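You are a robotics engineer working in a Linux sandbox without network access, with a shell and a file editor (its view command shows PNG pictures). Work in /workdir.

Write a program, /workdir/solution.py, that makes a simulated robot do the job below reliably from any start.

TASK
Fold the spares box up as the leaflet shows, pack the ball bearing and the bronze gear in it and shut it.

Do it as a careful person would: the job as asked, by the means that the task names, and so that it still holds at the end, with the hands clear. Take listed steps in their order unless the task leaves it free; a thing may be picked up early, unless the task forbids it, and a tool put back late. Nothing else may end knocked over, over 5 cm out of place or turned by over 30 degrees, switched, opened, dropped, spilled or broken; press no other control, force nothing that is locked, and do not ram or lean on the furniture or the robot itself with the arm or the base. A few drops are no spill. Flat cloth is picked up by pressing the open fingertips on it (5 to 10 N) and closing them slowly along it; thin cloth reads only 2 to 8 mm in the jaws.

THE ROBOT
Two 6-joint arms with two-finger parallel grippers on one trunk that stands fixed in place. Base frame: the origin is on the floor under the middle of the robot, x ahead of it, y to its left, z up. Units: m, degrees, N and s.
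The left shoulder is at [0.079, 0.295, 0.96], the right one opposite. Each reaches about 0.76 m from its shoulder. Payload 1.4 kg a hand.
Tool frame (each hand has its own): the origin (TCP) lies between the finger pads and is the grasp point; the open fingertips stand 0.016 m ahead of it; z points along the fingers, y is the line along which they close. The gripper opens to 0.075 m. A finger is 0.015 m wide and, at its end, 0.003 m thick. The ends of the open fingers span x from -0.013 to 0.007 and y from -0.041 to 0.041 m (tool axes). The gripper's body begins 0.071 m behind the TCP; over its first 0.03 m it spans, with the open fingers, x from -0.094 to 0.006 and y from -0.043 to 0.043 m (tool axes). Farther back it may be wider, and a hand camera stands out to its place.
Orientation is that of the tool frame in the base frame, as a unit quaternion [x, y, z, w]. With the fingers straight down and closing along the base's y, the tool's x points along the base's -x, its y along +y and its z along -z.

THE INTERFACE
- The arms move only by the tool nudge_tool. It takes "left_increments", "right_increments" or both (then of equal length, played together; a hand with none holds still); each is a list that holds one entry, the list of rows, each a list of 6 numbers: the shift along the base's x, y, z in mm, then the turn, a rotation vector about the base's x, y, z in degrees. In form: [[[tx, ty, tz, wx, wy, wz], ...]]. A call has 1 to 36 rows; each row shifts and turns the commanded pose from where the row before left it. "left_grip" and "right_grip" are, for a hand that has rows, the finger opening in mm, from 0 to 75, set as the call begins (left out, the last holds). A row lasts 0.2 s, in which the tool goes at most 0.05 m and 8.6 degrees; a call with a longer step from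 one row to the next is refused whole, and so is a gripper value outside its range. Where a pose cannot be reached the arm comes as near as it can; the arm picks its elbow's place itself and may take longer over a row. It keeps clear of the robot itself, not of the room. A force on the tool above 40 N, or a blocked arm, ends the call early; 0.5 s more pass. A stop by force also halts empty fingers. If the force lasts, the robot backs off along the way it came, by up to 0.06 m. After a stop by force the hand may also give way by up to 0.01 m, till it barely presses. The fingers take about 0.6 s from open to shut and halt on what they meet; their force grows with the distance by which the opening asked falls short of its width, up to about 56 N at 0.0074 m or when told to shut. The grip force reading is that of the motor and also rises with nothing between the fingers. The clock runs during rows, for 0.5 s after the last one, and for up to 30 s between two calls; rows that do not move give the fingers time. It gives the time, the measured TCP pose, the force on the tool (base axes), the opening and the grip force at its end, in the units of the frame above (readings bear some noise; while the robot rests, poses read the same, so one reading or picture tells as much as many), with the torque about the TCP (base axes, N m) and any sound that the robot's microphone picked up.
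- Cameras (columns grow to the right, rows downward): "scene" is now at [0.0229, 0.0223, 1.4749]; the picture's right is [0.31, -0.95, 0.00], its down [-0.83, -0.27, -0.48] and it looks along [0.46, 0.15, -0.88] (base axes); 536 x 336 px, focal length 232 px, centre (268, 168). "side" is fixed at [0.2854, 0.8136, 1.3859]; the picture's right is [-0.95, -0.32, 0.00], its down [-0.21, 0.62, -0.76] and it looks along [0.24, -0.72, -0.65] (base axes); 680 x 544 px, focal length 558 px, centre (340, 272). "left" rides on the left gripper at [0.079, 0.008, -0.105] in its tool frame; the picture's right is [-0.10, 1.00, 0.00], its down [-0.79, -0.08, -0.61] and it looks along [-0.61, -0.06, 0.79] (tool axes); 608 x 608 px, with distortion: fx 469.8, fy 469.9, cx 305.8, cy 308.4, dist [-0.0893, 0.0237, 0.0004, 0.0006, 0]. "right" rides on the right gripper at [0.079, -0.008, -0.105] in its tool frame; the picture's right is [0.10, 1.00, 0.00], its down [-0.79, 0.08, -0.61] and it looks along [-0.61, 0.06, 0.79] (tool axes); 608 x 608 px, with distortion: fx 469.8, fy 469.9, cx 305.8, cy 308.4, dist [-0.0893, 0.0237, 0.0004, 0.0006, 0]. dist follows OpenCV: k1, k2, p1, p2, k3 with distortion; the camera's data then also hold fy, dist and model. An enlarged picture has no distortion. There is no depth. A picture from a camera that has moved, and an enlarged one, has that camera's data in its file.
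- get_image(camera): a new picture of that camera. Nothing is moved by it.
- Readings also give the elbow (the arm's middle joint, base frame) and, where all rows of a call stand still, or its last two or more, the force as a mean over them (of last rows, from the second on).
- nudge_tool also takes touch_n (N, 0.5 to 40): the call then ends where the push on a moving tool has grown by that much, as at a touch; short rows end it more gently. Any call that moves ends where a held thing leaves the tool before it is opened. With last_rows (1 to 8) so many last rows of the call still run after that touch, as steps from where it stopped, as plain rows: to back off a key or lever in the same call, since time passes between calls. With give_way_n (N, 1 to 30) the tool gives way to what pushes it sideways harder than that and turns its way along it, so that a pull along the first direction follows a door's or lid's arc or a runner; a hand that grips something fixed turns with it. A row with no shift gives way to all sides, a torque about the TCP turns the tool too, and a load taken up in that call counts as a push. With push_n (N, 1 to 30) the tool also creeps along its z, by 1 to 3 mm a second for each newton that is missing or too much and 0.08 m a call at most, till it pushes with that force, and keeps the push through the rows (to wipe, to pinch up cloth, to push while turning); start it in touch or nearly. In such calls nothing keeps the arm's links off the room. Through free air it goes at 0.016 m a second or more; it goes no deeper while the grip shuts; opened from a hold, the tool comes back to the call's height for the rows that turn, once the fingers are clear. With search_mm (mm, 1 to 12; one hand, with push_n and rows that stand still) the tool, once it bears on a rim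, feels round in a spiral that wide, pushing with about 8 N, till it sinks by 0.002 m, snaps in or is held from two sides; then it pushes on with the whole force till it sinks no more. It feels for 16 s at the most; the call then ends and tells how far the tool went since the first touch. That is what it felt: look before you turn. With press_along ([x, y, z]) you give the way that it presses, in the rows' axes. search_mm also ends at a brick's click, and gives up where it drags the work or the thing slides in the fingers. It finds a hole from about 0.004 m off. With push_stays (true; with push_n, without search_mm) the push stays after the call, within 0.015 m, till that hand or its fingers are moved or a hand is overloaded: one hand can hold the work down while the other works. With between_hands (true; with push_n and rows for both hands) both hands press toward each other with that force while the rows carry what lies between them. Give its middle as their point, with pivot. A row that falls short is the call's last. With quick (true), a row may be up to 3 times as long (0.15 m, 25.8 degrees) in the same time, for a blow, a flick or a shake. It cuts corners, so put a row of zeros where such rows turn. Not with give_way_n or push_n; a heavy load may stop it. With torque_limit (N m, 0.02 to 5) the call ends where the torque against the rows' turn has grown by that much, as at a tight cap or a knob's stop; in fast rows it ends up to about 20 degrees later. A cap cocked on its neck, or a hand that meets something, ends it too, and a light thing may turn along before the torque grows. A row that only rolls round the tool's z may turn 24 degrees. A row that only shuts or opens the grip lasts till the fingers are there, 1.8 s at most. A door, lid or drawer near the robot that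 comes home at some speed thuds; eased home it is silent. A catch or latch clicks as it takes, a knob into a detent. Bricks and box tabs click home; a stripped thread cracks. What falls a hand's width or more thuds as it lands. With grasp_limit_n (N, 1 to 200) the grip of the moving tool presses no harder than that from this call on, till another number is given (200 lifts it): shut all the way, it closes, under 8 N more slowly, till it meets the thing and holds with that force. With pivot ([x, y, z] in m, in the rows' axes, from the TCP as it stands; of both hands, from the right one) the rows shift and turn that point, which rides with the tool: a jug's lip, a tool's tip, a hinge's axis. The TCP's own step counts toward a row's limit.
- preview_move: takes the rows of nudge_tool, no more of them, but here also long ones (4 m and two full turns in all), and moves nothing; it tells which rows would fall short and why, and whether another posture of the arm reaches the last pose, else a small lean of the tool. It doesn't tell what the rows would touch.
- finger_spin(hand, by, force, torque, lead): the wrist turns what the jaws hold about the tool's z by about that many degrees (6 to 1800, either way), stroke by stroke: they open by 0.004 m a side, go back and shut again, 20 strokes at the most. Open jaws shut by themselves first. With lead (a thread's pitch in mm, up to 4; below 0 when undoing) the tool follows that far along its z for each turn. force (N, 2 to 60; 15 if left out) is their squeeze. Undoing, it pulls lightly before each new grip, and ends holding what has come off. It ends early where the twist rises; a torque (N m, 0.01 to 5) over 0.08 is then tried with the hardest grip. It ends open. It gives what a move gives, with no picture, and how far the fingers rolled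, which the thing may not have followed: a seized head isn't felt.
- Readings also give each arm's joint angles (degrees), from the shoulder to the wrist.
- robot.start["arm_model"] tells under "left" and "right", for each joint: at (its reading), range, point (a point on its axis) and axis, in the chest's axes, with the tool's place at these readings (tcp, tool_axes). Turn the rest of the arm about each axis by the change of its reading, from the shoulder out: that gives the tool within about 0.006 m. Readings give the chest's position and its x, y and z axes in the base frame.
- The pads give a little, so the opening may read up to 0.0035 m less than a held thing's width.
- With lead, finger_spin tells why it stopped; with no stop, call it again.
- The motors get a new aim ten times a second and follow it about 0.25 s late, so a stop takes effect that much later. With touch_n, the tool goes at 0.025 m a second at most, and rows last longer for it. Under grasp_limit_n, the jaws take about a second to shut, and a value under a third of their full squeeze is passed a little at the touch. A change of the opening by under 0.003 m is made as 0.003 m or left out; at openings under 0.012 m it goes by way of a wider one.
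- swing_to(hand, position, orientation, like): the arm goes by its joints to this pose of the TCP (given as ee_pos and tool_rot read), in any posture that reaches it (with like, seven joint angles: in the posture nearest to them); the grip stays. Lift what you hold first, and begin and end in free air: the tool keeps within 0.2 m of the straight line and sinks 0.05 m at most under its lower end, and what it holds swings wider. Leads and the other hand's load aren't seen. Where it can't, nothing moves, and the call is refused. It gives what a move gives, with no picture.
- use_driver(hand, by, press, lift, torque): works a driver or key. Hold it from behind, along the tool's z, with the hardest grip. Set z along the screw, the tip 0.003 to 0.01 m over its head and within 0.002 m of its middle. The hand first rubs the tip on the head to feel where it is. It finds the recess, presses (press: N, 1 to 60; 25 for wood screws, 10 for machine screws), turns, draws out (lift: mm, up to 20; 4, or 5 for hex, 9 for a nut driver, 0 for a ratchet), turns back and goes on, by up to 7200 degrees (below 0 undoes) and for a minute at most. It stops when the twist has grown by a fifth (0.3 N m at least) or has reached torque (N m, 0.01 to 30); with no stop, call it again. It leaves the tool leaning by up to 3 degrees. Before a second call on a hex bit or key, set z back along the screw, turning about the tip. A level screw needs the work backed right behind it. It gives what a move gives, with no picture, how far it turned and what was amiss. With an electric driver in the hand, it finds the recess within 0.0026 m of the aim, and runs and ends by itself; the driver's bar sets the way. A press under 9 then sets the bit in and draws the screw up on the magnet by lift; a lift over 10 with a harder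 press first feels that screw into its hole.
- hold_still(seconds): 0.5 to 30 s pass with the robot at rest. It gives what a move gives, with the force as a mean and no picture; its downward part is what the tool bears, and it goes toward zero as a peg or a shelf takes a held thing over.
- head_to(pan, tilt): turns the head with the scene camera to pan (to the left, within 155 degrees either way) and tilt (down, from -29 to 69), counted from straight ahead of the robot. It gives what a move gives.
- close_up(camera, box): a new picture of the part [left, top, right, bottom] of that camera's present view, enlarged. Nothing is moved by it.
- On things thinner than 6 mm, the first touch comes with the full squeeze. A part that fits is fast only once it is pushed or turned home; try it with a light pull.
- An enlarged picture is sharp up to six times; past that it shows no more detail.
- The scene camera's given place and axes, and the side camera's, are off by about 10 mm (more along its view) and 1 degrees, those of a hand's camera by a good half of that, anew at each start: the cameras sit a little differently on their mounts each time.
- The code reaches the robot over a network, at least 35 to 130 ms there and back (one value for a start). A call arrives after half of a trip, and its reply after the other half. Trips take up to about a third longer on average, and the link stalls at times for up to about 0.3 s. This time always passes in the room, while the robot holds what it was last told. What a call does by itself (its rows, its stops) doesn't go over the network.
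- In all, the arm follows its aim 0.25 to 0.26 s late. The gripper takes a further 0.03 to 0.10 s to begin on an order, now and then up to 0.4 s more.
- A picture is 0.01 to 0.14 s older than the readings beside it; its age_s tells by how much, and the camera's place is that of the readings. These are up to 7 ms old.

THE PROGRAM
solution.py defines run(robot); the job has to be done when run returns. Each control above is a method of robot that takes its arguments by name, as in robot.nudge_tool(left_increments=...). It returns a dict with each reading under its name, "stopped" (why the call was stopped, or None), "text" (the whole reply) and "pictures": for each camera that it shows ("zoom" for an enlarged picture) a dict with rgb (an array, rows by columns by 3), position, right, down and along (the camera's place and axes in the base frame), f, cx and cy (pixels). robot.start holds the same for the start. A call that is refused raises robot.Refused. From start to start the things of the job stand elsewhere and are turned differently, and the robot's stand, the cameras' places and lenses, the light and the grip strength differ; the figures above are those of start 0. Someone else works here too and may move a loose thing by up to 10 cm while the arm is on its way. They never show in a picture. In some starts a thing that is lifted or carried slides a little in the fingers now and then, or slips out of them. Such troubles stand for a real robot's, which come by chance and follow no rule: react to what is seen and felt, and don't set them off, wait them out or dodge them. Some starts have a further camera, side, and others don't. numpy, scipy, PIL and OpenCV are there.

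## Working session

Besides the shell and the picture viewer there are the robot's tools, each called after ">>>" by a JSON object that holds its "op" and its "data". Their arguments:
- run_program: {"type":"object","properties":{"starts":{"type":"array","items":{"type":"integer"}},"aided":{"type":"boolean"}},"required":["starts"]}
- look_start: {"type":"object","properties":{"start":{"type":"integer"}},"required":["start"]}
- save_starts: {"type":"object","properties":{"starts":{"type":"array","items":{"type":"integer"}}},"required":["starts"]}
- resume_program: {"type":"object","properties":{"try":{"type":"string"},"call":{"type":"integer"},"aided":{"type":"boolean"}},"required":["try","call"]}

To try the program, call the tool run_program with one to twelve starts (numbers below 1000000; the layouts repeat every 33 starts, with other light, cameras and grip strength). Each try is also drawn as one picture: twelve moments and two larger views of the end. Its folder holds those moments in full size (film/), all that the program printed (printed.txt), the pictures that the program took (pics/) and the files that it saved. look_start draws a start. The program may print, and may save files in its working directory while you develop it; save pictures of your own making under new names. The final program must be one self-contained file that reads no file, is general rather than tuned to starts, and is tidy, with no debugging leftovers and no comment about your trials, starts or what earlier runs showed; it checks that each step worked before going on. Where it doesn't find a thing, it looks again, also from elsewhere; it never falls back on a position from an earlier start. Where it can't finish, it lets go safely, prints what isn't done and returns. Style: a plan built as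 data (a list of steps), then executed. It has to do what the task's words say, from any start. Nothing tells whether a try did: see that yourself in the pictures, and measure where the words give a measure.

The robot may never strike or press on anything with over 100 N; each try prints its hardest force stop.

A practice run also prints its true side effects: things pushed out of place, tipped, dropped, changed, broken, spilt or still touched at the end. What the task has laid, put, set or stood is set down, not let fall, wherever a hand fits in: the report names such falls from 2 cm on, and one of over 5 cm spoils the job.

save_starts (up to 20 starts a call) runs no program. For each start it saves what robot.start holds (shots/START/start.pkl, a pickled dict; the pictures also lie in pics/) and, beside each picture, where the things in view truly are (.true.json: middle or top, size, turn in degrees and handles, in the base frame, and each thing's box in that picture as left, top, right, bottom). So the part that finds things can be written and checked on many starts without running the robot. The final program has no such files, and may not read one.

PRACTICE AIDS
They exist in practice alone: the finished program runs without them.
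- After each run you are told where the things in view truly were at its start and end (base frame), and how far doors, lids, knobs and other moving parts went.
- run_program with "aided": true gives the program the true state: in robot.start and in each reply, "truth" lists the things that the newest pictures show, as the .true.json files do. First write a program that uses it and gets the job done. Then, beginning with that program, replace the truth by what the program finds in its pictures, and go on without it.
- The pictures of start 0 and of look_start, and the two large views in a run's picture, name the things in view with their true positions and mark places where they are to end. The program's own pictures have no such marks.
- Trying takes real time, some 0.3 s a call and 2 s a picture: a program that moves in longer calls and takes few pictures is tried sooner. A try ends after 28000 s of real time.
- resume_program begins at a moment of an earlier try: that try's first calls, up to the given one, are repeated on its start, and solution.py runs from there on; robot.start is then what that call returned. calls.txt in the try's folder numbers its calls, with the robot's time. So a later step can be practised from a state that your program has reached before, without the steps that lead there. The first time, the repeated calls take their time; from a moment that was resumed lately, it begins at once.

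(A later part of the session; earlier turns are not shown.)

```bash
cd /workdir; cat dev/e_box.py; cat dev/x_dbg.py; ls; ls runs 2>/dev/null | tail -20
```

```text
# ---------------------------------------------------------------- the box

def mirrored(half):
    return half + [(-x, y) for x, y in half[::-1]]


# Panels of the flat blank: parent, a point on the crease, the direction away from the crease, and the outline.
PANELS = {
    "base": (None, (0, 0), (1, 0), mirrored([(76.4, -76.5), (76.4, 76.6)])),
    "front wall": ("base", (0, -76.5), (0, -1), mirrored([(78, -76.5), (78, -121.6)])),
    "wall top": ("front wall", (0, -121.6), (0, -1), mirrored([(73.5, -121.6), (73.5, -128.3)])),
    "inner wall": ("wall top", (0, -128.3), (0, -1), mirrored(
        [(73.2, -128.3), (70.6, -170.2), (60, -170.2), (57, -173.2), (27, -173.2), (24, -170.2)])),
    "back wall": ("base", (0, 76.6), (0, 1), mirrored([(76, 76.6), (76, 121.6)])),
    "lid": ("back wall", (0, 121.6), (0, 1), mirrored([(72, 121.6), (72, 264.5)])),
    "lid flap": ("lid", (0, 264.5), (0, 1), mirrored([(66, 264.5), (55.1, 299)])),
}
for hand, way in (("right", 1), ("left", -1)):
    for name, parent, crease, out, shape in (
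            ("side", "base", (76.4, 0), (1, 0), [(76.4, -73.2), (121.3, -73.2), (121.3, 73.2), (76.4, 73.2)]),
            ("front ear", hand + " side", (99.6, -73.2), (0, -1),
             [(79.9, -73.2), (79.9, -130.8), (109.5, -130.8), (119.3, -111), (119.3, -73.2)]),
            ("back ear", hand + " side", (99.6, 73.2), (0, 1),
             [(79.9, 73.2), (79.9, 124.9), (109.3, 124.9), (119.3, 104.9), (119.3, 73.2)]),
            ("lid wing", "lid", (72, 192), (1, 0),
             [(72, 127.6), (81.1, 130.1), (90.1, 137.8), (99.2, 150.4), (108.4, 168), (108.4, 242.7), (72, 256.2)])):
        PANELS[hand + " " + name] = (parent, (way * crease[0], crease[1]), (way * out[0], out[1]),
                                     [(way * x, y) for x, y in shape])


class Box:
    """Where the box lies, and how far each crease is folded."""

    def __init__(self, centre, yaw, angles=None):
        self.centre, self.yaw = vec(centre[0], centre[1], 0), yaw
        self.angles = {name: 0.0 for name in PANELS} | (angles or {})

    def folded(self, angles):
        return Box(self.centre, self.yaw, self.angles | angles)

    @cached_property
    def frames(self):
        """For each panel, R and t that take its points from the flat blank to the world."""
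        turns = rot(np.array([self.angles[name] * vec(out[1], -out[0], 0) for name, (_, _, out, _) in PANELS.items()]))
        frames = {"base": (rot_z(self.yaw), self.centre)}
        for (name, (parent, crease, _, _)), turn in zip(PANELS.items(), turns):
            if parent:
                (R, t), pivot = frames[parent], vec(*crease, CARD / 2)
                frames[name] = R @ turn, t + R @ (pivot - turn @ pivot)
        return frames

    def at(self, name, *p):
        R, t = self.frames[name]
        return R @ vec(*p) + t

    def crease(self, name):
        """Origin and axes of a crease: away from it in the parent's plane, along it, and out of the parent's inner face."""
        parent, crease, out, _ = PANELS[name]
        R, t = self.frames[parent]
        return R @ vec(*crease, CARD / 2) + t, R @ np.array([[out[0], -out[1], 0], [out[1], out[0], 0], [0, 0, 1.0]])

    def panel(self, name):
        """Origin and axes of a panel: away from its crease, along it, and out of its inner face."""
        origin, axes = self.crease(name)
        return origin, axes @ rot(-self.angles[name] * EY)

    def points(self, names=PANELS):
        """Points all over these panels."""
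        return np.concatenate([np.zeros((0, 3))] + [SURFACES[name] @ self.frames[name][0].T + self.frames[name][1] for name in names])

    def raised_points(self, names):
        points = self.points(names)
        return points[points[:, 2] > 2 * CARD]

    def edge_height(self, name):
        origin, axes = self.panel(name)
        return (origin + axes @ vec(span(name), 0, -CARD / 2))[2]

    def toward(self, other, share, turned_share=None):
        """The box part of the way to where another lies, and to how it is folded."""
        turn = wrap(other.yaw - self.yaw) * (share if turned_share is None else turned_share)
        return Box(self.centre + share * (other.centre - self.centre), self.yaw + turn,
                   {name: angle + share * (other.angles[name] - angle) for name, angle in self.angles.items()})


def surface_points(outline, step=9):
    corners = np.array(outline, float)
    rim = [a + t * (b - a) for a, b in zip(corners, np.roll(corners, -1, 0))
           for t in np.linspace(0, 1, 1 + int(norm(b - a) / 6), endpoint=False)]
    low, high = corners.min(0), corners.max(0)
    inner = [(x, y) for x in np.arange(low[0] + step, high[0], 1.5 * step) for y in np.arange(low[1] + step, high[1], 1.5 * step)
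             if cv2.pointPolygonTest(corners.astype(np.float32), (x, y), True) > 4]
    return np.array([(x, y, CARD / 2) for x, y in rim + inner])


def extent(name):
    """A panel's length from its crease, and its two ends along the crease."""
    _, crease, out, outline = PANELS[name]
    corners = np.array(outline) - crease
    along = corners @ [-out[1], out[0]]
    return (corners @ out).max(), along.min(), along.max()


def span(name):
    """A panel's length, without the tabs of the inner wall."""
    return 42 if name == "inner wall" else extent(name)[0]


def carried(name):
    """A panel and all that hang on it."""
    return [name] + [panel for child in PANELS if PANELS[child][0] == name for panel in carried(child)]


SURFACES = {name: surface_points(panel[3]) for name, panel in PANELS.items()}
THINGS = {"ball bearing": (52, 18), "bronze gear": (54, 16)}       # width and height


def thing_points(name):
    """Points round a thing's upper rim, from the middle of its foot."""
    width, height = THINGS[name]
    turns = np.arange(0, 360, 15)
    return vecs(width / 2 * cosd(turns), width / 2 * sind(turns), height)


import pickle, copy, os, time
T0=time.time()
np.set_printoptions(precision=1, suppress=True, linewidth=200)
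LOG=open('log.txt','w')
def log(*a): print(*a,file=LOG,flush=True)
LOC={'spares box':(0,0),'spares box lid':(0,193.2),'spares box inner wall':(0,-150.8),'spares box front wall':(0,-99.1),'spares box back wall':(0,99.2),'spares box lid flap':(0,282.5),'spares box left side':(-99.2,0),'spares box right side':(99.2,0),'spares box wall top':(0,-125.1),'spares box left back ear':(-99,98.7),'spares box right back ear':(99,98.7),'spares box left front ear':(-99,-101.7),'spares box right front ear':(99,-101.7),'spares box left lid wing':(-89,196.2),'spares box right lid wing':(89,196.2)}
def truth_flat(truth):
    T={t['name']:t for t in truth}
    A=np.array([complex(*LOC[k]) for k in LOC if k in T]); B=np.array([complex(*T[k]['centre'][:2]) for k in LOC if k in T])*1000
    yaw=np.angle(((B-B.mean())*np.conj(A-A.mean())).sum()); c=B.mean()-A.mean()*np.exp(1j*yaw)
    return vec(c.real,c.imag,0),np.degrees(yaw)
SHORT={'right side':'RS','left side':'LS','right back ear':'RBE','left back ear':'LBE','right front ear':'RFE','left front ear':'LFE','front wall':'FW','wall top':'TOP','inner wall':'IW','back wall':'BW','lid':'LID','lid flap':'FLAP','right lid wing':'RW','left lid wing':'LW'}
class Spy:
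    """wraps robot: counts calls, keeps truth"""
    def __init__(s,robot,n=0): s.r=robot; s.start=robot.start; s.n=n; s.T={}; s.take(robot.start)
    def take(s,r):
        s.fresh=set()
        for t in r.get('truth') or []: s.T[t['name']]=t; s.fresh.add(t['name'])
        if 'clock' in r: s.clock=r['clock']
        for l in r['text'].split('\n'):
            if any(w in l.lower() for w in('sound','heard','click','thud','microph')): log('   ##',l)
    def __getattr__(s,name):
        def f(**kw):
            r=getattr(s.r,name)(**kw); s.n+=1; s.take(r)
            if r.get('stopped'): log('   ## STOPPED',r['stopped'])
            return r
        return f
    def state(s):
        o=[]
        b=s.T.get('spares box')
        if b: o.append('box %s %s%s%s'%(to_world(b['centre']).round().astype(int).tolist(),b['yaw'],' tilt %s'%b['tilt'] if b['tilt'] else '','' if 'spares box' in s.fresh else '?'))
        for k,v in SHORT.items():
            t=s.T.get('spares box '+k)
            if t and abs(t['now'])>0.5: o.append('%s %.0f%s'%(v,t['now'],'' if 'spares box '+k in s.fresh else '?'))
        return ' '.join(o)
def save(obj,rig,name):
    r=rig.robot; rig.robot=None
    def strip(o): return o
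    import io
    class P(pickle.Pickler):
        def reducer_override(s,o):
            if type(o).__name__ in CLASSES and not isinstance(o,type): return (list,(),None,iter(['@',type(o).__name__,o.__dict__]))
            return NotImplemented
    with open(name+'.pkl','wb') as f: P(f).dump((obj,r.n,r.T))
    rig.robot=r
CLASSES=('Arm','View','Rig','Box','Bench','Table')
def load(path,robot):
    obj,n,T=pickle.load(open(path,'rb')); memo={}
    def fix(o):
        if isinstance(o,list) and len(o)==3 and isinstance(o[0],str) and o[0]=='@':
            if id(o) not in memo:
                c=globals()[o[1]]; x=c.__new__(c); memo[id(o)]=x; x.__dict__.update(fix(o[2]))
            return memo[id(o)]
        if isinstance(o,dict): return {k:fix(v) for k,v in o.items()}
        if isinstance(o,list): return [fix(v) for v in o]
        if isinstance(o,tuple): return tuple(fix(v) for v in o)
        return o
    spy=Spy(robot,n); spy.T={**T,**spy.T}
    return fix(obj),spy
def truth_box(spy,old=None):
    """Box from the newest truth"""
    T=spy.T; ang={k:T['spares box '+k]['now'] for k in PANELS if 'spares box '+k in T}
    b=Box((0,0),0,ang); A=[];B=[]
    for k in PANELS:
        n='spares box'+('' if k=='base' else ' '+k)
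        if n in spy.fresh:
            x,y=LOC[n]; p=b.at(k,x,y,1.5); A.append(complex(*p[:2])); B.append(complex(*T[n]['centre'][:2])*1000)
    A=np.array(A);B=np.array(B)
    if len(A)<4: return old
    yaw=np.angle(((B-B.mean())*np.conj(A-A.mean())).sum()); c=B.mean()-A.mean()*np.exp(1j*yaw)
    return Box((c.real,c.imag),np.degrees(yaw),ang)
def tipforce(arm):
    """force at the tips from joint deflection, assuming a point contact"""
    p,R,axes,points=arm.chain(arm.q); J=cross(axes,p-points); w=1/(STIFFNESS*arm.friction(arm.q))
    return np.linalg.lstsq(J*w[:,None],(arm.command-arm.q-arm.sag)*STIFFNESS*w,rcond=None)[0]
def desc(path):
    p,R=path[len(path)//2][:2]; z=-R[:,2]
    return 'hd%4.0f lean%3.0f az%4.0f'%(np.degrees(np.arctan2(-R[1,0],-R[0,0])),leaning(R),np.degrees(np.arctan2(z[1],z[0])))
DEBUG=0
def why(H,side,path,gaps,boxes,touched):
    """per-stage marks of one path"""
    arm=H.rig.arms[side]; gaps=np.broadcast_to(gaps,len(path))
    for k,((p,R,l),gap,box) in enumerate(zip(path,gaps,boxes)):
        q=arm.solve(p[None],R[None]); P,RR,ax,pts=arm.true_chain(q); balls=arm.balls(P,RR,ax,pts); f=finger_points(gap)
        o=['q',q[0].round(),'table %.0f(%d)'%((balls[0,:,2]-RADII).min(),(balls[0,:,2]-RADII).argmin()),'room %.0f(%d)'%((H.table.room(balls)[0]-RADII).min(),(H.table.room(balls)[0]-RADII).argmin()),'fin %.0f'%(P[:,2]+(RR[:,2]@f[f[:,2]<-20].T).min(1))[0]]
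        for points in H.obstacles(box,touched if 0<k<len(path)-1 else ()):
            if len(points):
                a,b=hand_distances(P,RR,gap,points); r=cKDTree(points).query(balls[0,10:])[0]-RADII[10:]
                o.append('| f%.0f b%.0f r%.0f(%d)'%(a[0],b[0],r.min(),r.argmin()+10))
        print('  ',k,*o)
def explain(H,fn,n=1):
    old=H.ways
    def ways(side,w,gaps,boxes,touched,**o):
        r=old(side,w,gaps,boxes,touched,**o); print(side,len(r.score),r.score[:3],r.marks[:1]*1.0)
        if not len(r.score):
            P,R,l=stacked(w); m=np.broadcast_to(o.get('merit',1),len(P)); arm=H.rig.arms[side]; mg=arm.margin(arm.solve(P,R)).min(1)
            i=np.argmax(np.minimum(m,(mg-4)/14)); print('merit',m[i],m.max(),'margin',mg[i],desc(list(zip(P[i],R[i],l[i])))); why(H,side,list(zip(P[i],R[i],l[i])),gaps,boxes,touched)
        for i in range(min(n,len(r.score))): print(desc(r.path(i))); why(H,side,r.path(i),gaps,boxes,touched)
        return r
    H.ways=ways
    try: return fn()
    finally: del H.ways
L
L2
M
__pycache__
an1.py
an10.py
an11.py
an12.py
an13.py
an14.py
an15.py
an16.py
an17.py
an18.py
an2.py
an20.py
an21.py
an22.py
an23.py
an24.py
an25.py
an26.py
an27.py
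an28.py
an29.py
an3.py
an30.py
an31.py
an32.py
an4.py
an5.py
an6.py
an7.py
an8.py
an9.py
calib.pkl
dev
dev_old1
dev_old2
dev_old3
dev_old4
ed.py
env.sh
fake.py
mk.sh
mont.py
off.py
pics
plot.py
runs
shots
solution.py
spheres.pkl
start0
top.py
082_start19
082_start2
082_start3
082_start5
082_start8
082_start9
083_start0
083_start19
083_start2
083_start6
084_start2
085_start2
086_start2
087_start2
088_start2
088_start6
089_start0
089_start19
089_start3
089_start6
```

```bash
cd /workdir; awk '/== roll the front/{f=1} f' runs/089_start0/log.txt | cut -c1-210 | head -70; echo ------; awk '/== roll the front/{f=1} f' runs/087_start2/log.txt | cut -c1-210 | head -60
```

```text
 467 1136 w1345 == roll the front wall over the ears
 467 1136 w1345 == set the right side upright
 467 1136 w1346   > fold RS 97 1 1.02 R hd 106 lean 24 az-150 | hd -45 lean 12 az 120
 483 1176 w1404    box (400 35 205) d(5.9 21.6 0.4) RS 87/88 LS 81/80 RBE 97/97 LBE 94/94? RFE 88/88 LFE 94/93 FW 2/0 IW 12/20 ag 0.61 1.9s
 483 1176 w1404 == set the left side upright
 483 1176 w1405   > fold LS 97 1 1.02 L hd -42 lean 24 az  90 | hd 120 lean  0 az-180
 499 1219 w1468    box (400 35 205) d(6.0 21.6 0.4) RS 87/88 LS 88/87 RBE 97/97 LBE 94/94? RFE 88/88 LFE 94/93 FW 2/0 IW 12/20 ag 0.61 1.8s
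 499 1219 w1469   > roll  1.09 L hd  25 lean 15 az 115 | hd -44 lean 12 az -90
     f0505 s L p[ -10.8 -178.7    8.2] e[-1.7 -0.2  0.2] r[0. 0. 0.] F[  1.   4. -10.] g0.0 s42 FW 0 TOP 0 IW 20 BW 0 LID -0 RW 0
     f0507 s L p[ -10.1 -178.     2.8] e[-1.   0.5 -0.2] r[-0. -0.  0.] F[ 1.  4. -9.] g0.0 s43 FW 0 TOP 0 IW 20 BW 0 LID -0 RW 0
     f0510 f L p[ -13.8 -156.    32.8] e[-4.5  4.6  1.6] r[ 1.  1. -0.] F[0. 0. 3.] g0.0 s42 FW 10 TOP 6 IW 30 BW 0 LID -0 RW 0
     f0512 f L p[ -13.1 -143.6   48. ] e[-4.2  5.9  2.6] r[2. 0. 0.] F[0. 1. 1.] g0.0 s42 FW 17 TOP 9 IW 38 BW 0 LID -0 RW 0
     f0514 f L p[ -12.6 -132.7   58. ] e[-4.4 -1.6 -1.2] r[-0.  1.  0.] F[ 2.  2. -2.] g0.0 s42 FW 26 TOP 11 IW 40 BW 0 LID -0 RW 0
     f0516 f L p[ -11.8 -119.6   68. ] e[-3.5 -2.4  1.2] r[-0.  1.  0.] F[ 2.  3. -4.] g19.8 s0 FW 43 TOP 13 IW 46 BW 0 LID -0 RW 0
     f0518 f L p[  -6.9 -106.6   70.4] e[ 2.7 -2.1  0.6] r[-1. -0. -0.] F[ 2.  2. -3.] g41.8 s0 FW 66 TOP 10 IW 40 BW 0 LID -0 RW 0
     f0520 f L p[ -6.5 -80.9  67.2] e[ 3.6  1.  -0.6] r[-0. -1. -0.] F[ 1.  2. -3.] g41.8 s0 FW 91 TOP 8 IW 35 BW 0 LID -0 RW 0
     f0522 f L p[ -6.6 -70.5  54.1] e[ 3.4 -0.   0.1] r[-0. -1. -0.] F[ 0.  5. -7.] g41.6 s0 FW 91 TOP 26 IW 50 BW 0 LID -0 RW 0
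     f0524 f L p[ -7.4 -68.6  41.8] e[ 2.6 -0.1 -2.2] r[ 0. -0. -0.] F[  1.   4. -11.] g41.8 s0 FW 91 TOP 50 IW 52 BW 0 LID -0 RW 0
     f0526 f L p[ -9.  -64.1  31.2] e[ 1.   1.4 -2.8] r[ 0. -0. -0.] F[  1.   2. -11.] g41.9 s0 FW 91 TOP 67 IW 50 BW 0 LID -0 RW 0
     f0528 f L p[-11.1 -61.7  20.2] e[-1.1  0.8 -3.8] r[-0.  0. -0.] F[ 0. -1. -6.] g38.1 s1 FW 87 TOP 82 IW 53 BW 0 LID -0 RW 0
     f0530 f L p[-11.4 -61.8  17.6] e[-1.4  0.7  1.6] r[0. 0. 0.] F[ 1. -0. -7.] g34.2 s1 FW 87 TOP 84 IW 57 BW 0 LID -0 RW 0
     f0532 f L p[-11.3 -63.5  14.8] e[-1.3 -0.   2.8] r[0. 0. 0.] F[ 1. -0. -5.] g29.4 s2 FW 88 TOP 88 IW 61 BW 0 LID -0 RW 0
     f0534 f L p[-11.4 -66.4  13.7] e[-1.4  0.1  1.7] r[0. 0. 0.] F[ 0. -0. -4.] g22.7 s2 FW 89 TOP 92 IW 66 BW 0 LID -0 RW 0
     f0536 f L p[-11.2 -67.6  13.4] e[-1.2  2.9  1.4] r[1. 0. 0.] F[-0. -1. -3.] g20.0 s24 FW 89 TOP 89 IW 72 BW 0 LID -0 RW 0
     f0538 f L p[-11.7 -72.9  13.9] e[-1.7 -0.4  1.9] r[-0.  0. -0.] F[-1.  0. -4.] g8.6 s43 FW 90 TOP 70 IW 110 BW 0 LID -0 RW 0
     f0540 g L p[-11.6 -72.9  13.8] e[-1.6 -0.4  1.8] r[-0.  0. -0.] F[-1. -0. -3.] g8.6 s44 FW 90 TOP 70 IW 110 BW 0 LID -0 RW 0
     f0542 g L p[-10.6 -72.6  13.7] e[-0.6 -0.1  1.7] r[-0.  0. -0.] F[-1. -0. -4.] g29.8 s0 FW 90 TOP 70 IW 108 BW 0 LID -0 RW 0
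 548 1282 w1577    box (400 36 205) d(6.4 22.1 0.3) RS 86/88 LS 88/87 RBE 97/97 LBE 94/94? RFE 88/88 LFE 94/88 FW 58/52 TOP 2/50! IW 113/63! ag 0.62 2.1s
 548 1282 w1577   > roll  1.09 L hd  25 lean 12 az 115 | hd -44 lean 12 az -90
     f0556 s L p[ -10.4 -101.2   55.6] e[-0.2  0.1  0.7] r[ 0.  0. -0.] F[ 1.  2. -8.] g41.8 s0 FW 51 TOP 50 IW 63 BW 0 LID -0 RW 0
     f0558 s L p[ -10.8 -100.7   49.9] e[-0.5  0.6 -0. ] r[ 0.  0. -0.] F[ 1.  2. -8.] g41.8 s0 FW 51 TOP 50 IW 63 BW 0 LID -0 RW 0
     f0561 f L p[-15.2 -84.3  46.7] e[-5.2  4.4 12.5] r[1. 1. 0.] F[  1.   6. -12.] g41.9 s2 FW 45 TOP 61 IW 59 BW 0 LID -0 RW 0
     f0563 f L p[-14.7 -83.2  43.9] e[-5.1 -3.9 14.5] r[-0.  0.  0.] F[  2.  10. -18.] g42.2 s2 FW 42 TOP 74 IW 49 BW 0 LID -0 RW 0
     f0565 f L p[-15.1 -73.3  51.4] e[-5.1 -2.8 -2.6] r[-1.  2.  0.] F[ 1.  6. -6.] g41.9 s2 FW 57 TOP 70 IW 49 BW 0 LID -0 RW 0
     f0567 f L p[-14.2 -78.9  45.3] e[ -4.2 -10.4   1.3] r[-2.  1.  0.] F[  3.  10. -20.] g42.2 s3 FW 48 TOP 83 IW 37 BW 0 LID -0 RW 0
     f0569 f L p[-13.8 -78.4  44. ] e[ -3.8 -12.9  10. ] r[-2.  1.  0.] F[  4.  13. -26.] g42.2 s3 FW 47 TOP 84 IW 36 BW 0 LID -0 RW 0
     f0571 f L p[-13.7 -77.2  43.3] e[ -3.7 -14.7  19.3] r[-2. -1.  0.] F[  4.  13. -32.] g39.7 s8 FW 49 TOP 76 IW 45 BW 0 LID -0 RW 0
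     f0573 f L p[-12.9 -75.2  41.7] e[ -2.9 -12.7  25.7] r[-2. -1. -0.] F[  3.  11. -32.] g35.4 s9 FW 51 TOP 65 IW 57 BW 0 LID -0 RW 0
     f0575 f L p[-13.9 -71.3  42.5] e[-3.9 -7.8 30.5] r[-1.  0. -1.] F[  3.   9. -30.] g31.8 s8 FW 50 TOP 76 IW 45 BW 0 LID -0 RW 0
     f0577 f L p[-14.6 -71.3  44.3] e[-4.6 -4.8 32.3] r[-0.  0. -0.] F[  2.   5. -21.] g25.8 s11 FW 48 TOP 74 IW 47 BW 0 LID -0 RW 0
     f0579 f L p[-13.6 -71.3  43.9] e[-3.6 -0.8 31.9] r[ 0.  0. -1.] F[  1.   5. -24.] g18.9 s12 FW 44 TOP 71 IW 53 BW 0 LID -0 RW 0
     f0581 f L p[-13.7 -70.5  46.2] e[-3.7  2.  34.2] r[ 1.  1. -1.] F[  0.   5. -22.] g0.0 s43 FW 35 TOP 59 IW 69 BW 0 LID -0 RW 0
     f0583 g L p[-13.7 -69.9  46.1] e[-3.7  2.6 34.1] r[ 2.  1. -1.] F[  0.   5. -22.] g0.0 s43 FW 36 TOP 59 IW 69 BW 0 LID -0 RW 0
     f0585 g L p[-13.5 -69.8  49.3] e[-3.5  2.7 37.3] r[ 2.  0. -0.] F[  0.   5. -24.] g30.1 s0 FW 38 TOP 54 IW 67 BW 0 LID -0 RW 0
 591 1340 w1670    box (401 35 205) d(6.9 21.9 -0.0) RS 86/88 LS 88/87 RBE 97/97 LBE 94/93? RFE 88/88 LFE 94/94 FW 48/41 TOP 3/50! IW 114/63! ag 0.63 2.2s
 591 1340 w1670   > roll  1.09 L hd  24 lean 13 az  88 | hd  -0 lean 12 az -90
     f0600 s L p[   4.2 -110.4   53. ] e[ 0.7 -0.8 -1. ] r[ 0. -0. -0.] F[ 2.  2. -7.] g41.9 s0 FW 41 TOP 50 IW 63 BW 0 LID -0 RW 0
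     f0602 s L p[   3.7 -110.    48.8] e[ 0.2 -0.4 -0.2] r[-0. -0. -0.] F[ 2.  2. -7.] g41.9 s0 FW 41 TOP 50 IW 63 BW 0 LID -0 RW 0
     f0605 f L p[  1.1 -82.9  43.9] e[-1.8  5.5 10.3] r[ 2.  0. -0.] F[ 1.  4. -6.] g42.1 s0 FW 53 TOP 54 IW 67 BW 0 LID -0 RW 0
     f0607 f L p[  1.1 -81.8  43. ] e[-1.6 -2.5 14.4] r[ 0. -1. -0.] F[  2.   8. -16.] g42.1 s1 FW 53 TOP 56 IW 67 BW 0 LID -0 RW 0
     f0609 f L p[  0.7 -69.6  50.1] e[ 0.7  0.9 -3.9] r[-1.  1.  0.] F[-0.  3. -3.] g42.1 s1 FW 72 TOP 51 IW 63 BW 0 LID -0 RW 0
     f0611 f L p[  1.  -78.1  44.2] e[ 1.  -9.6  0.2] r[-2.  0.  1.] F[  2.   7. -15.] g42.2 s1 FW 59 TOP 55 IW 65 BW 0 LID -0 RW 0
     f0613 f L p[  1.1 -77.4  43.1] e[  1.1 -11.9   9.1] r[-3. -1.  1.] F[  3.  11. -21.] g42.2 s2 FW 59 TOP 56 IW 65 BW 0 LID -0 RW 0
     f0615 f L p[  0.8 -77.7  42.2] e[  0.8 -15.2  18.2] r[-2. -2.  0.] F[  4.  11. -27.] g38.7 s3 FW 61 TOP 50 IW 72 BW 0 LID -0 RW 0
     f0617 f L p[  0.8 -75.9  42.3] e[  0.8 -13.4  26.3] r[-1. -2.  0.] F[  5.  10. -30.] g35.5 s11 FW 65 TOP 38 IW 84 BW 0 LID -0 RW 0
     f0619 f L p[  0.9 -74.6  43. ] e[  0.9 -11.1  31. ] r[-1. -2.  0.] F[  4.   8. -29.] g31.8 s12 FW 69 TOP 30 IW 93 BW 0 LID -0 RW 0
     f0621 f L p[  0.7 -74.5  44.1] e[ 0.7 -8.  32.1] r[-1. -2. -0.] F[  3.   4. -20.] g28.6 s26 FW 73 TOP 17 IW 105 BW 0 LID -0 RW 0
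     f0623 f L p[  1.6 -74.   44.1] e[ 1.6 -3.5 32.1] r[ 0. -2. -0.] F[  2.   5. -23.] g24.2 s38 FW 76 TOP 12 IW 110 BW 0 LID -0 RW 0
     f0625 f L p[  1.9 -74.4  44.8] e[ 1.9 -1.9 32.8] r[ 1. -1. -1.] F[  1.   4. -20.] g19.7 s56 FW 79 TOP 7 IW 114 BW 0 LID -0 RW 0
     f0627 g L p[  1.9 -73.3  45.2] e[ 1.9 -0.8 33.2] r[ 2. -1. -1.] F[  1.   4. -19.] g17.3 s56 FW 82 TOP 3 IW 118 BW 0 LID -0 RW 0
     f0629 g L p[ -0.5 -68.   39.9] e[-0.5  4.5 27.9] r[ 3. -0. -1.] F[  0.   3. -16.] g29.9 s0 FW 81 TOP 33 IW 90 BW 0 LID -0 RW 0
 635 1397 w1788    box (401 34 205) d(6.8 21.7 0.0) RS 86/88 LS 88/87 RBE 97/97 LBE 94/93? RFE 88/88 LFE 94/94 FW 56/51 TOP 3/33! IW 114/68! ag 0.63 2.0s
 635 1397 w1788   > roll  1.09 L hd  24 lean 13 az  88 | hd  -0 lean 12 az -90
     f0641 s L p[   3.9 -102.9   55.7] e[ 0.4 -0.1  1. ] r[ 0.  0. -0.] F[ 2.  2. -6.] g41.9 s0 FW 51 TOP 33 IW 68 BW 0 LID -0 RW 0
     f0644 s L p[   2.9 -101.9   49.3] e[-0.5  0.9 -0.3] r[ 0.  0. -0.] F[ 0.  1. -3.] g41.9 s0 FW 50 TOP 36 IW 73 BW 0 LID -0 RW 0
     f0647 f L p[  1.4 -77.   41.1] e[-1.5 11.4  7.6] r[ 3.  0. -0.] F[ 0.  2. -5.] g41.9 s0 FW 65 TOP 42 IW 79 BW 0 LID -0 RW 0
     f0649 f L p[ -0.1 -70.7  38.4] e[-2.8  8.6  9.8] r[ 2.  0. -0.] F[ 1.  3. -9.] g41.9 s0 FW 69 TOP 42 IW 79 BW 0 LID -0 RW 0
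     f0651 f L p[ -1.8 -69.8  45.1] e[-1.8  0.7 -8.9] r[-0.  1.  0.] F[-1. -0.  1.] g41.9 s0 FW 72 TOP 39 IW 75 BW 0 LID -0 RW 0
     f0653 f L p[ -1.2 -71.   37.5] e[-1.2 -2.5 -6.5] r[-1.  1.  0.] F[ 1.  1. -6.] g41.9 s1 FW 72 TOP 42 IW 82 BW 0 LID -0 RW 0
     f0655 f L p[ -1.5 -68.4  31.5] e[-1.5 -2.9 -2.5] r[-1.  0.  0.] F[ 1.  1. -7.] g41.9 s0 FW 78 TOP 38 IW 90 BW 0 LID -0 RW 0
------
 667 1641 w   3 == roll the front wall over the ears
 667 1641 w   3   > roll  0.45 L hd -11 lean 19 az  43 | hd 136 lean 12 az -90
     f0673 s L p[   6.6 -180.1    7.4] e[ 0.8 -0.7 -1.6] r[-0. -0. -0.] F[ 1.  3. -4.] g0.0 s40 RS 92 LS 87 RFE 95 LFE 93 FW 0 TOP 0 IW 19
     f0675 s L p[   6.5 -179.4    5.2] e[0.8 0.  1.1] r[-0. -0. -0.] F[ 0.  2. -3.] g0.0 s40 RS 92 LS 87 RFE 95 LFE 93 FW 0 TOP 0 IW 19
     f0678 f L p[   5.2 -156.4   33.4] e[-1.2  5.2  1.2] r[ 1. -0.  1.] F[-0.  2.  3.] g0.0 s40 RS 92 LS 87 RFE 95 LFE 93 FW 9 TOP 6 IW 30
     f0680 f L p[   5.2 -146.7   46.4] e[-2.4  3.6 -0.1] r[1. 0. 0.] F[1. 1. 0.] g0.0 s40 RS 92 LS 87 RFE 95 LFE 93 FW 16 TOP 9 IW 35
     f0682 f L p[   5.2 -132.5   62. ] e[-4.4 -0.6  1.4] r[0. 1. 0.] F[1. 1. 0.] g0.0 s40 RS 92 LS 87 RFE 95 LFE 93 FW 30 TOP 9 IW 35
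     f0684 f L p[   5.6 -120.7   70.5] e[-5.2 -3.4  2.3] r[-0.  1.  0.] F[1. 2. 0.] g19.8 s0 RS 92 LS 87 RFE 95 LFE 92 FW 43 TOP 12 IW 42
     f0686 f L p[  10.  -104.7   71.8] e[ 3.5 -0.2  0.7] r[-0. -1.  0.] F[ 1.  3. -2.] g41.7 s0 RS 92 LS 87 RFE 95 LFE 92 FW 71 TOP 8 IW 34
     f0688 f L p[  9.4 -80.6  67.9] e[ 3.8  1.3 -1.2] r[ 0. -1. -0.] F[ 0.  4. -3.] g41.6 s0 RS 92 LS 87 RFE 95 LFE 93 FW 91 TOP 9 IW 34
     f0690 f L p[  8.4 -70.4  55.2] e[8.4 0.1 1.2] r[-0. -2. -0.] F[-1.  5. -5.] g41.6 s0 RS 92 LS 87 RFE 95 LFE 94 FW 91 TOP 32 IW 46
     f0692 f L p[  5.7 -65.4  39.7] e[ 5.7  3.1 -4.3] r[ 0. -1. -0.] F[ 0.  2. -9.] g41.9 s0 RS 92 LS 87 RFE 95 LFE 94 FW 91 TOP 64 IW 45
     f0694 f L p[ -7.2 -59.6  23.7] e[ -7.2   5.9 -10.3] r[ 1.  2. -0.] F[ 1.  1. -7.] g41.9 s1 RS 92 LS 88 RFE 95 LFE 89 FW 87 TOP 82 IW 46
     f0696 f L p[ -6.4 -61.9  19.9] e[-6.4  0.6 -4.1] r[0. 2. 0.] F[ 0. -1. -4.] g38.1 s1 RS 92 LS 89 RFE 92 LFE 89 FW 87 TOP 88 IW 48
     f0698 f L p[ -3.8 -61.5  10.8] e[-3.8  1.  -5.2] r[0. 1. 0.] F[ 1. -2. -4.] g33.9 s1 RS 92 LS 89 RFE 90 LFE 90 FW 88 TOP 92 IW 54
     f0700 f L p[ -3.3 -64.    9.2] e[-3.3 -0.5 -2.8] r[0. 1. 0.] F[ 1. -1. -3.] g27.9 s1 RS 92 LS 90 RFE 90 LFE 90 FW 88 TOP 94 IW 60
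   ## STOPPED stopped in row 3 (left hand): the held thing left the tool; the commanded pose is now the measured one
     f0703 f L p[ -2.5 -65.3   8.6] e[0. 0. 0.] r F[ 0. -0. -2.] g23.9 s1 RS 92 LS 88 RFE 90 LFE 89 FW 88 TOP 77 IW 84
     f0705 f L p[ -2.5 -72.9   9.3] e[-2.5 -2.4 -2.7] r[-1.  0.  0.] F[ 0. -1. -2.] g17.2 s0 RS 92 LS 88 RFE 90 LFE 90 FW 90 TOP 70 IW 105
     f0707 f L p[ -2.3 -72.9   9.2] e[-2.3 -0.4 -2.8] r[-0.  1. -0.] F[-0. -0. -2.] g8.4 s52 RS 92 LS 88 RFE 90 LFE 90 FW 90 TOP 72 IW 108
     f0709 g L p[ -2.3 -72.9   9.2] e[-2.3 -0.4 -2.8] r[-0.  1. -0.] F[-0. -0. -2.] g8.4 s52 RS 92 LS 88 RFE 90 LFE 90 FW 90 TOP 72 IW 108
     f0714 g L p[ -2.7 -74.2   9.9] e[-2.7 -1.7 -2.1] r[-0.  1. -0.] F[ 0. -0. -2.] g30.4 s0 RS 92 LS 88 RFE 90 LFE 90 FW 90 TOP 70 IW 108
 719 1710 w 104    box (411 24 172) d(15.8 4.1 -0.1) RBE 97/96 LBE 98/97? TOP 92/70! IW 86/108! ag 0.66 1.4s
 719 1710 w 104 == press the tabs home
 719 1710 w 104   > seat  1.23 L hd  -0 lean  0 az-180 
QUIT
 720 1710 w 106 box [395, 20, 1] 172.0 RS 92 LS 88? RBE 96 LBE 97? RFE 90 LFE 90? FW 90 TOP 70 IW 108
wall 14:01:08
```

```bash
cd /workdir; ls runs/075_start6 | head -50; grep -n -i "click\|heard" -r runs/*/log.txt | head -30
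```

```text
calls.txt
film
film.png
h00.png
h01.png
h02.png
h03.png
h04.png
h05.png
h06.png
h07.png
h08.png
h09.png
h10.png
log.txt
pics
printed.txt
s0905.pkl
s0905.png
s0916.pkl
s0916.png
s0934.pkl
s0934.png
s0950.pkl
s0950.png
s0996.pkl
s0996.png
s1012.pkl
s1012.png
s1035.pkl
s1035.png
s1056.pkl
s1056.png
solution.py
runs/075_start6/log.txt:4:   ## heard: click, click
runs/080_start6/log.txt:10:   ## heard: thud
runs/081_start6/log.txt:2:   ## heard: thud
runs/081_start6/log.txt:3:   ## heard: thud
```

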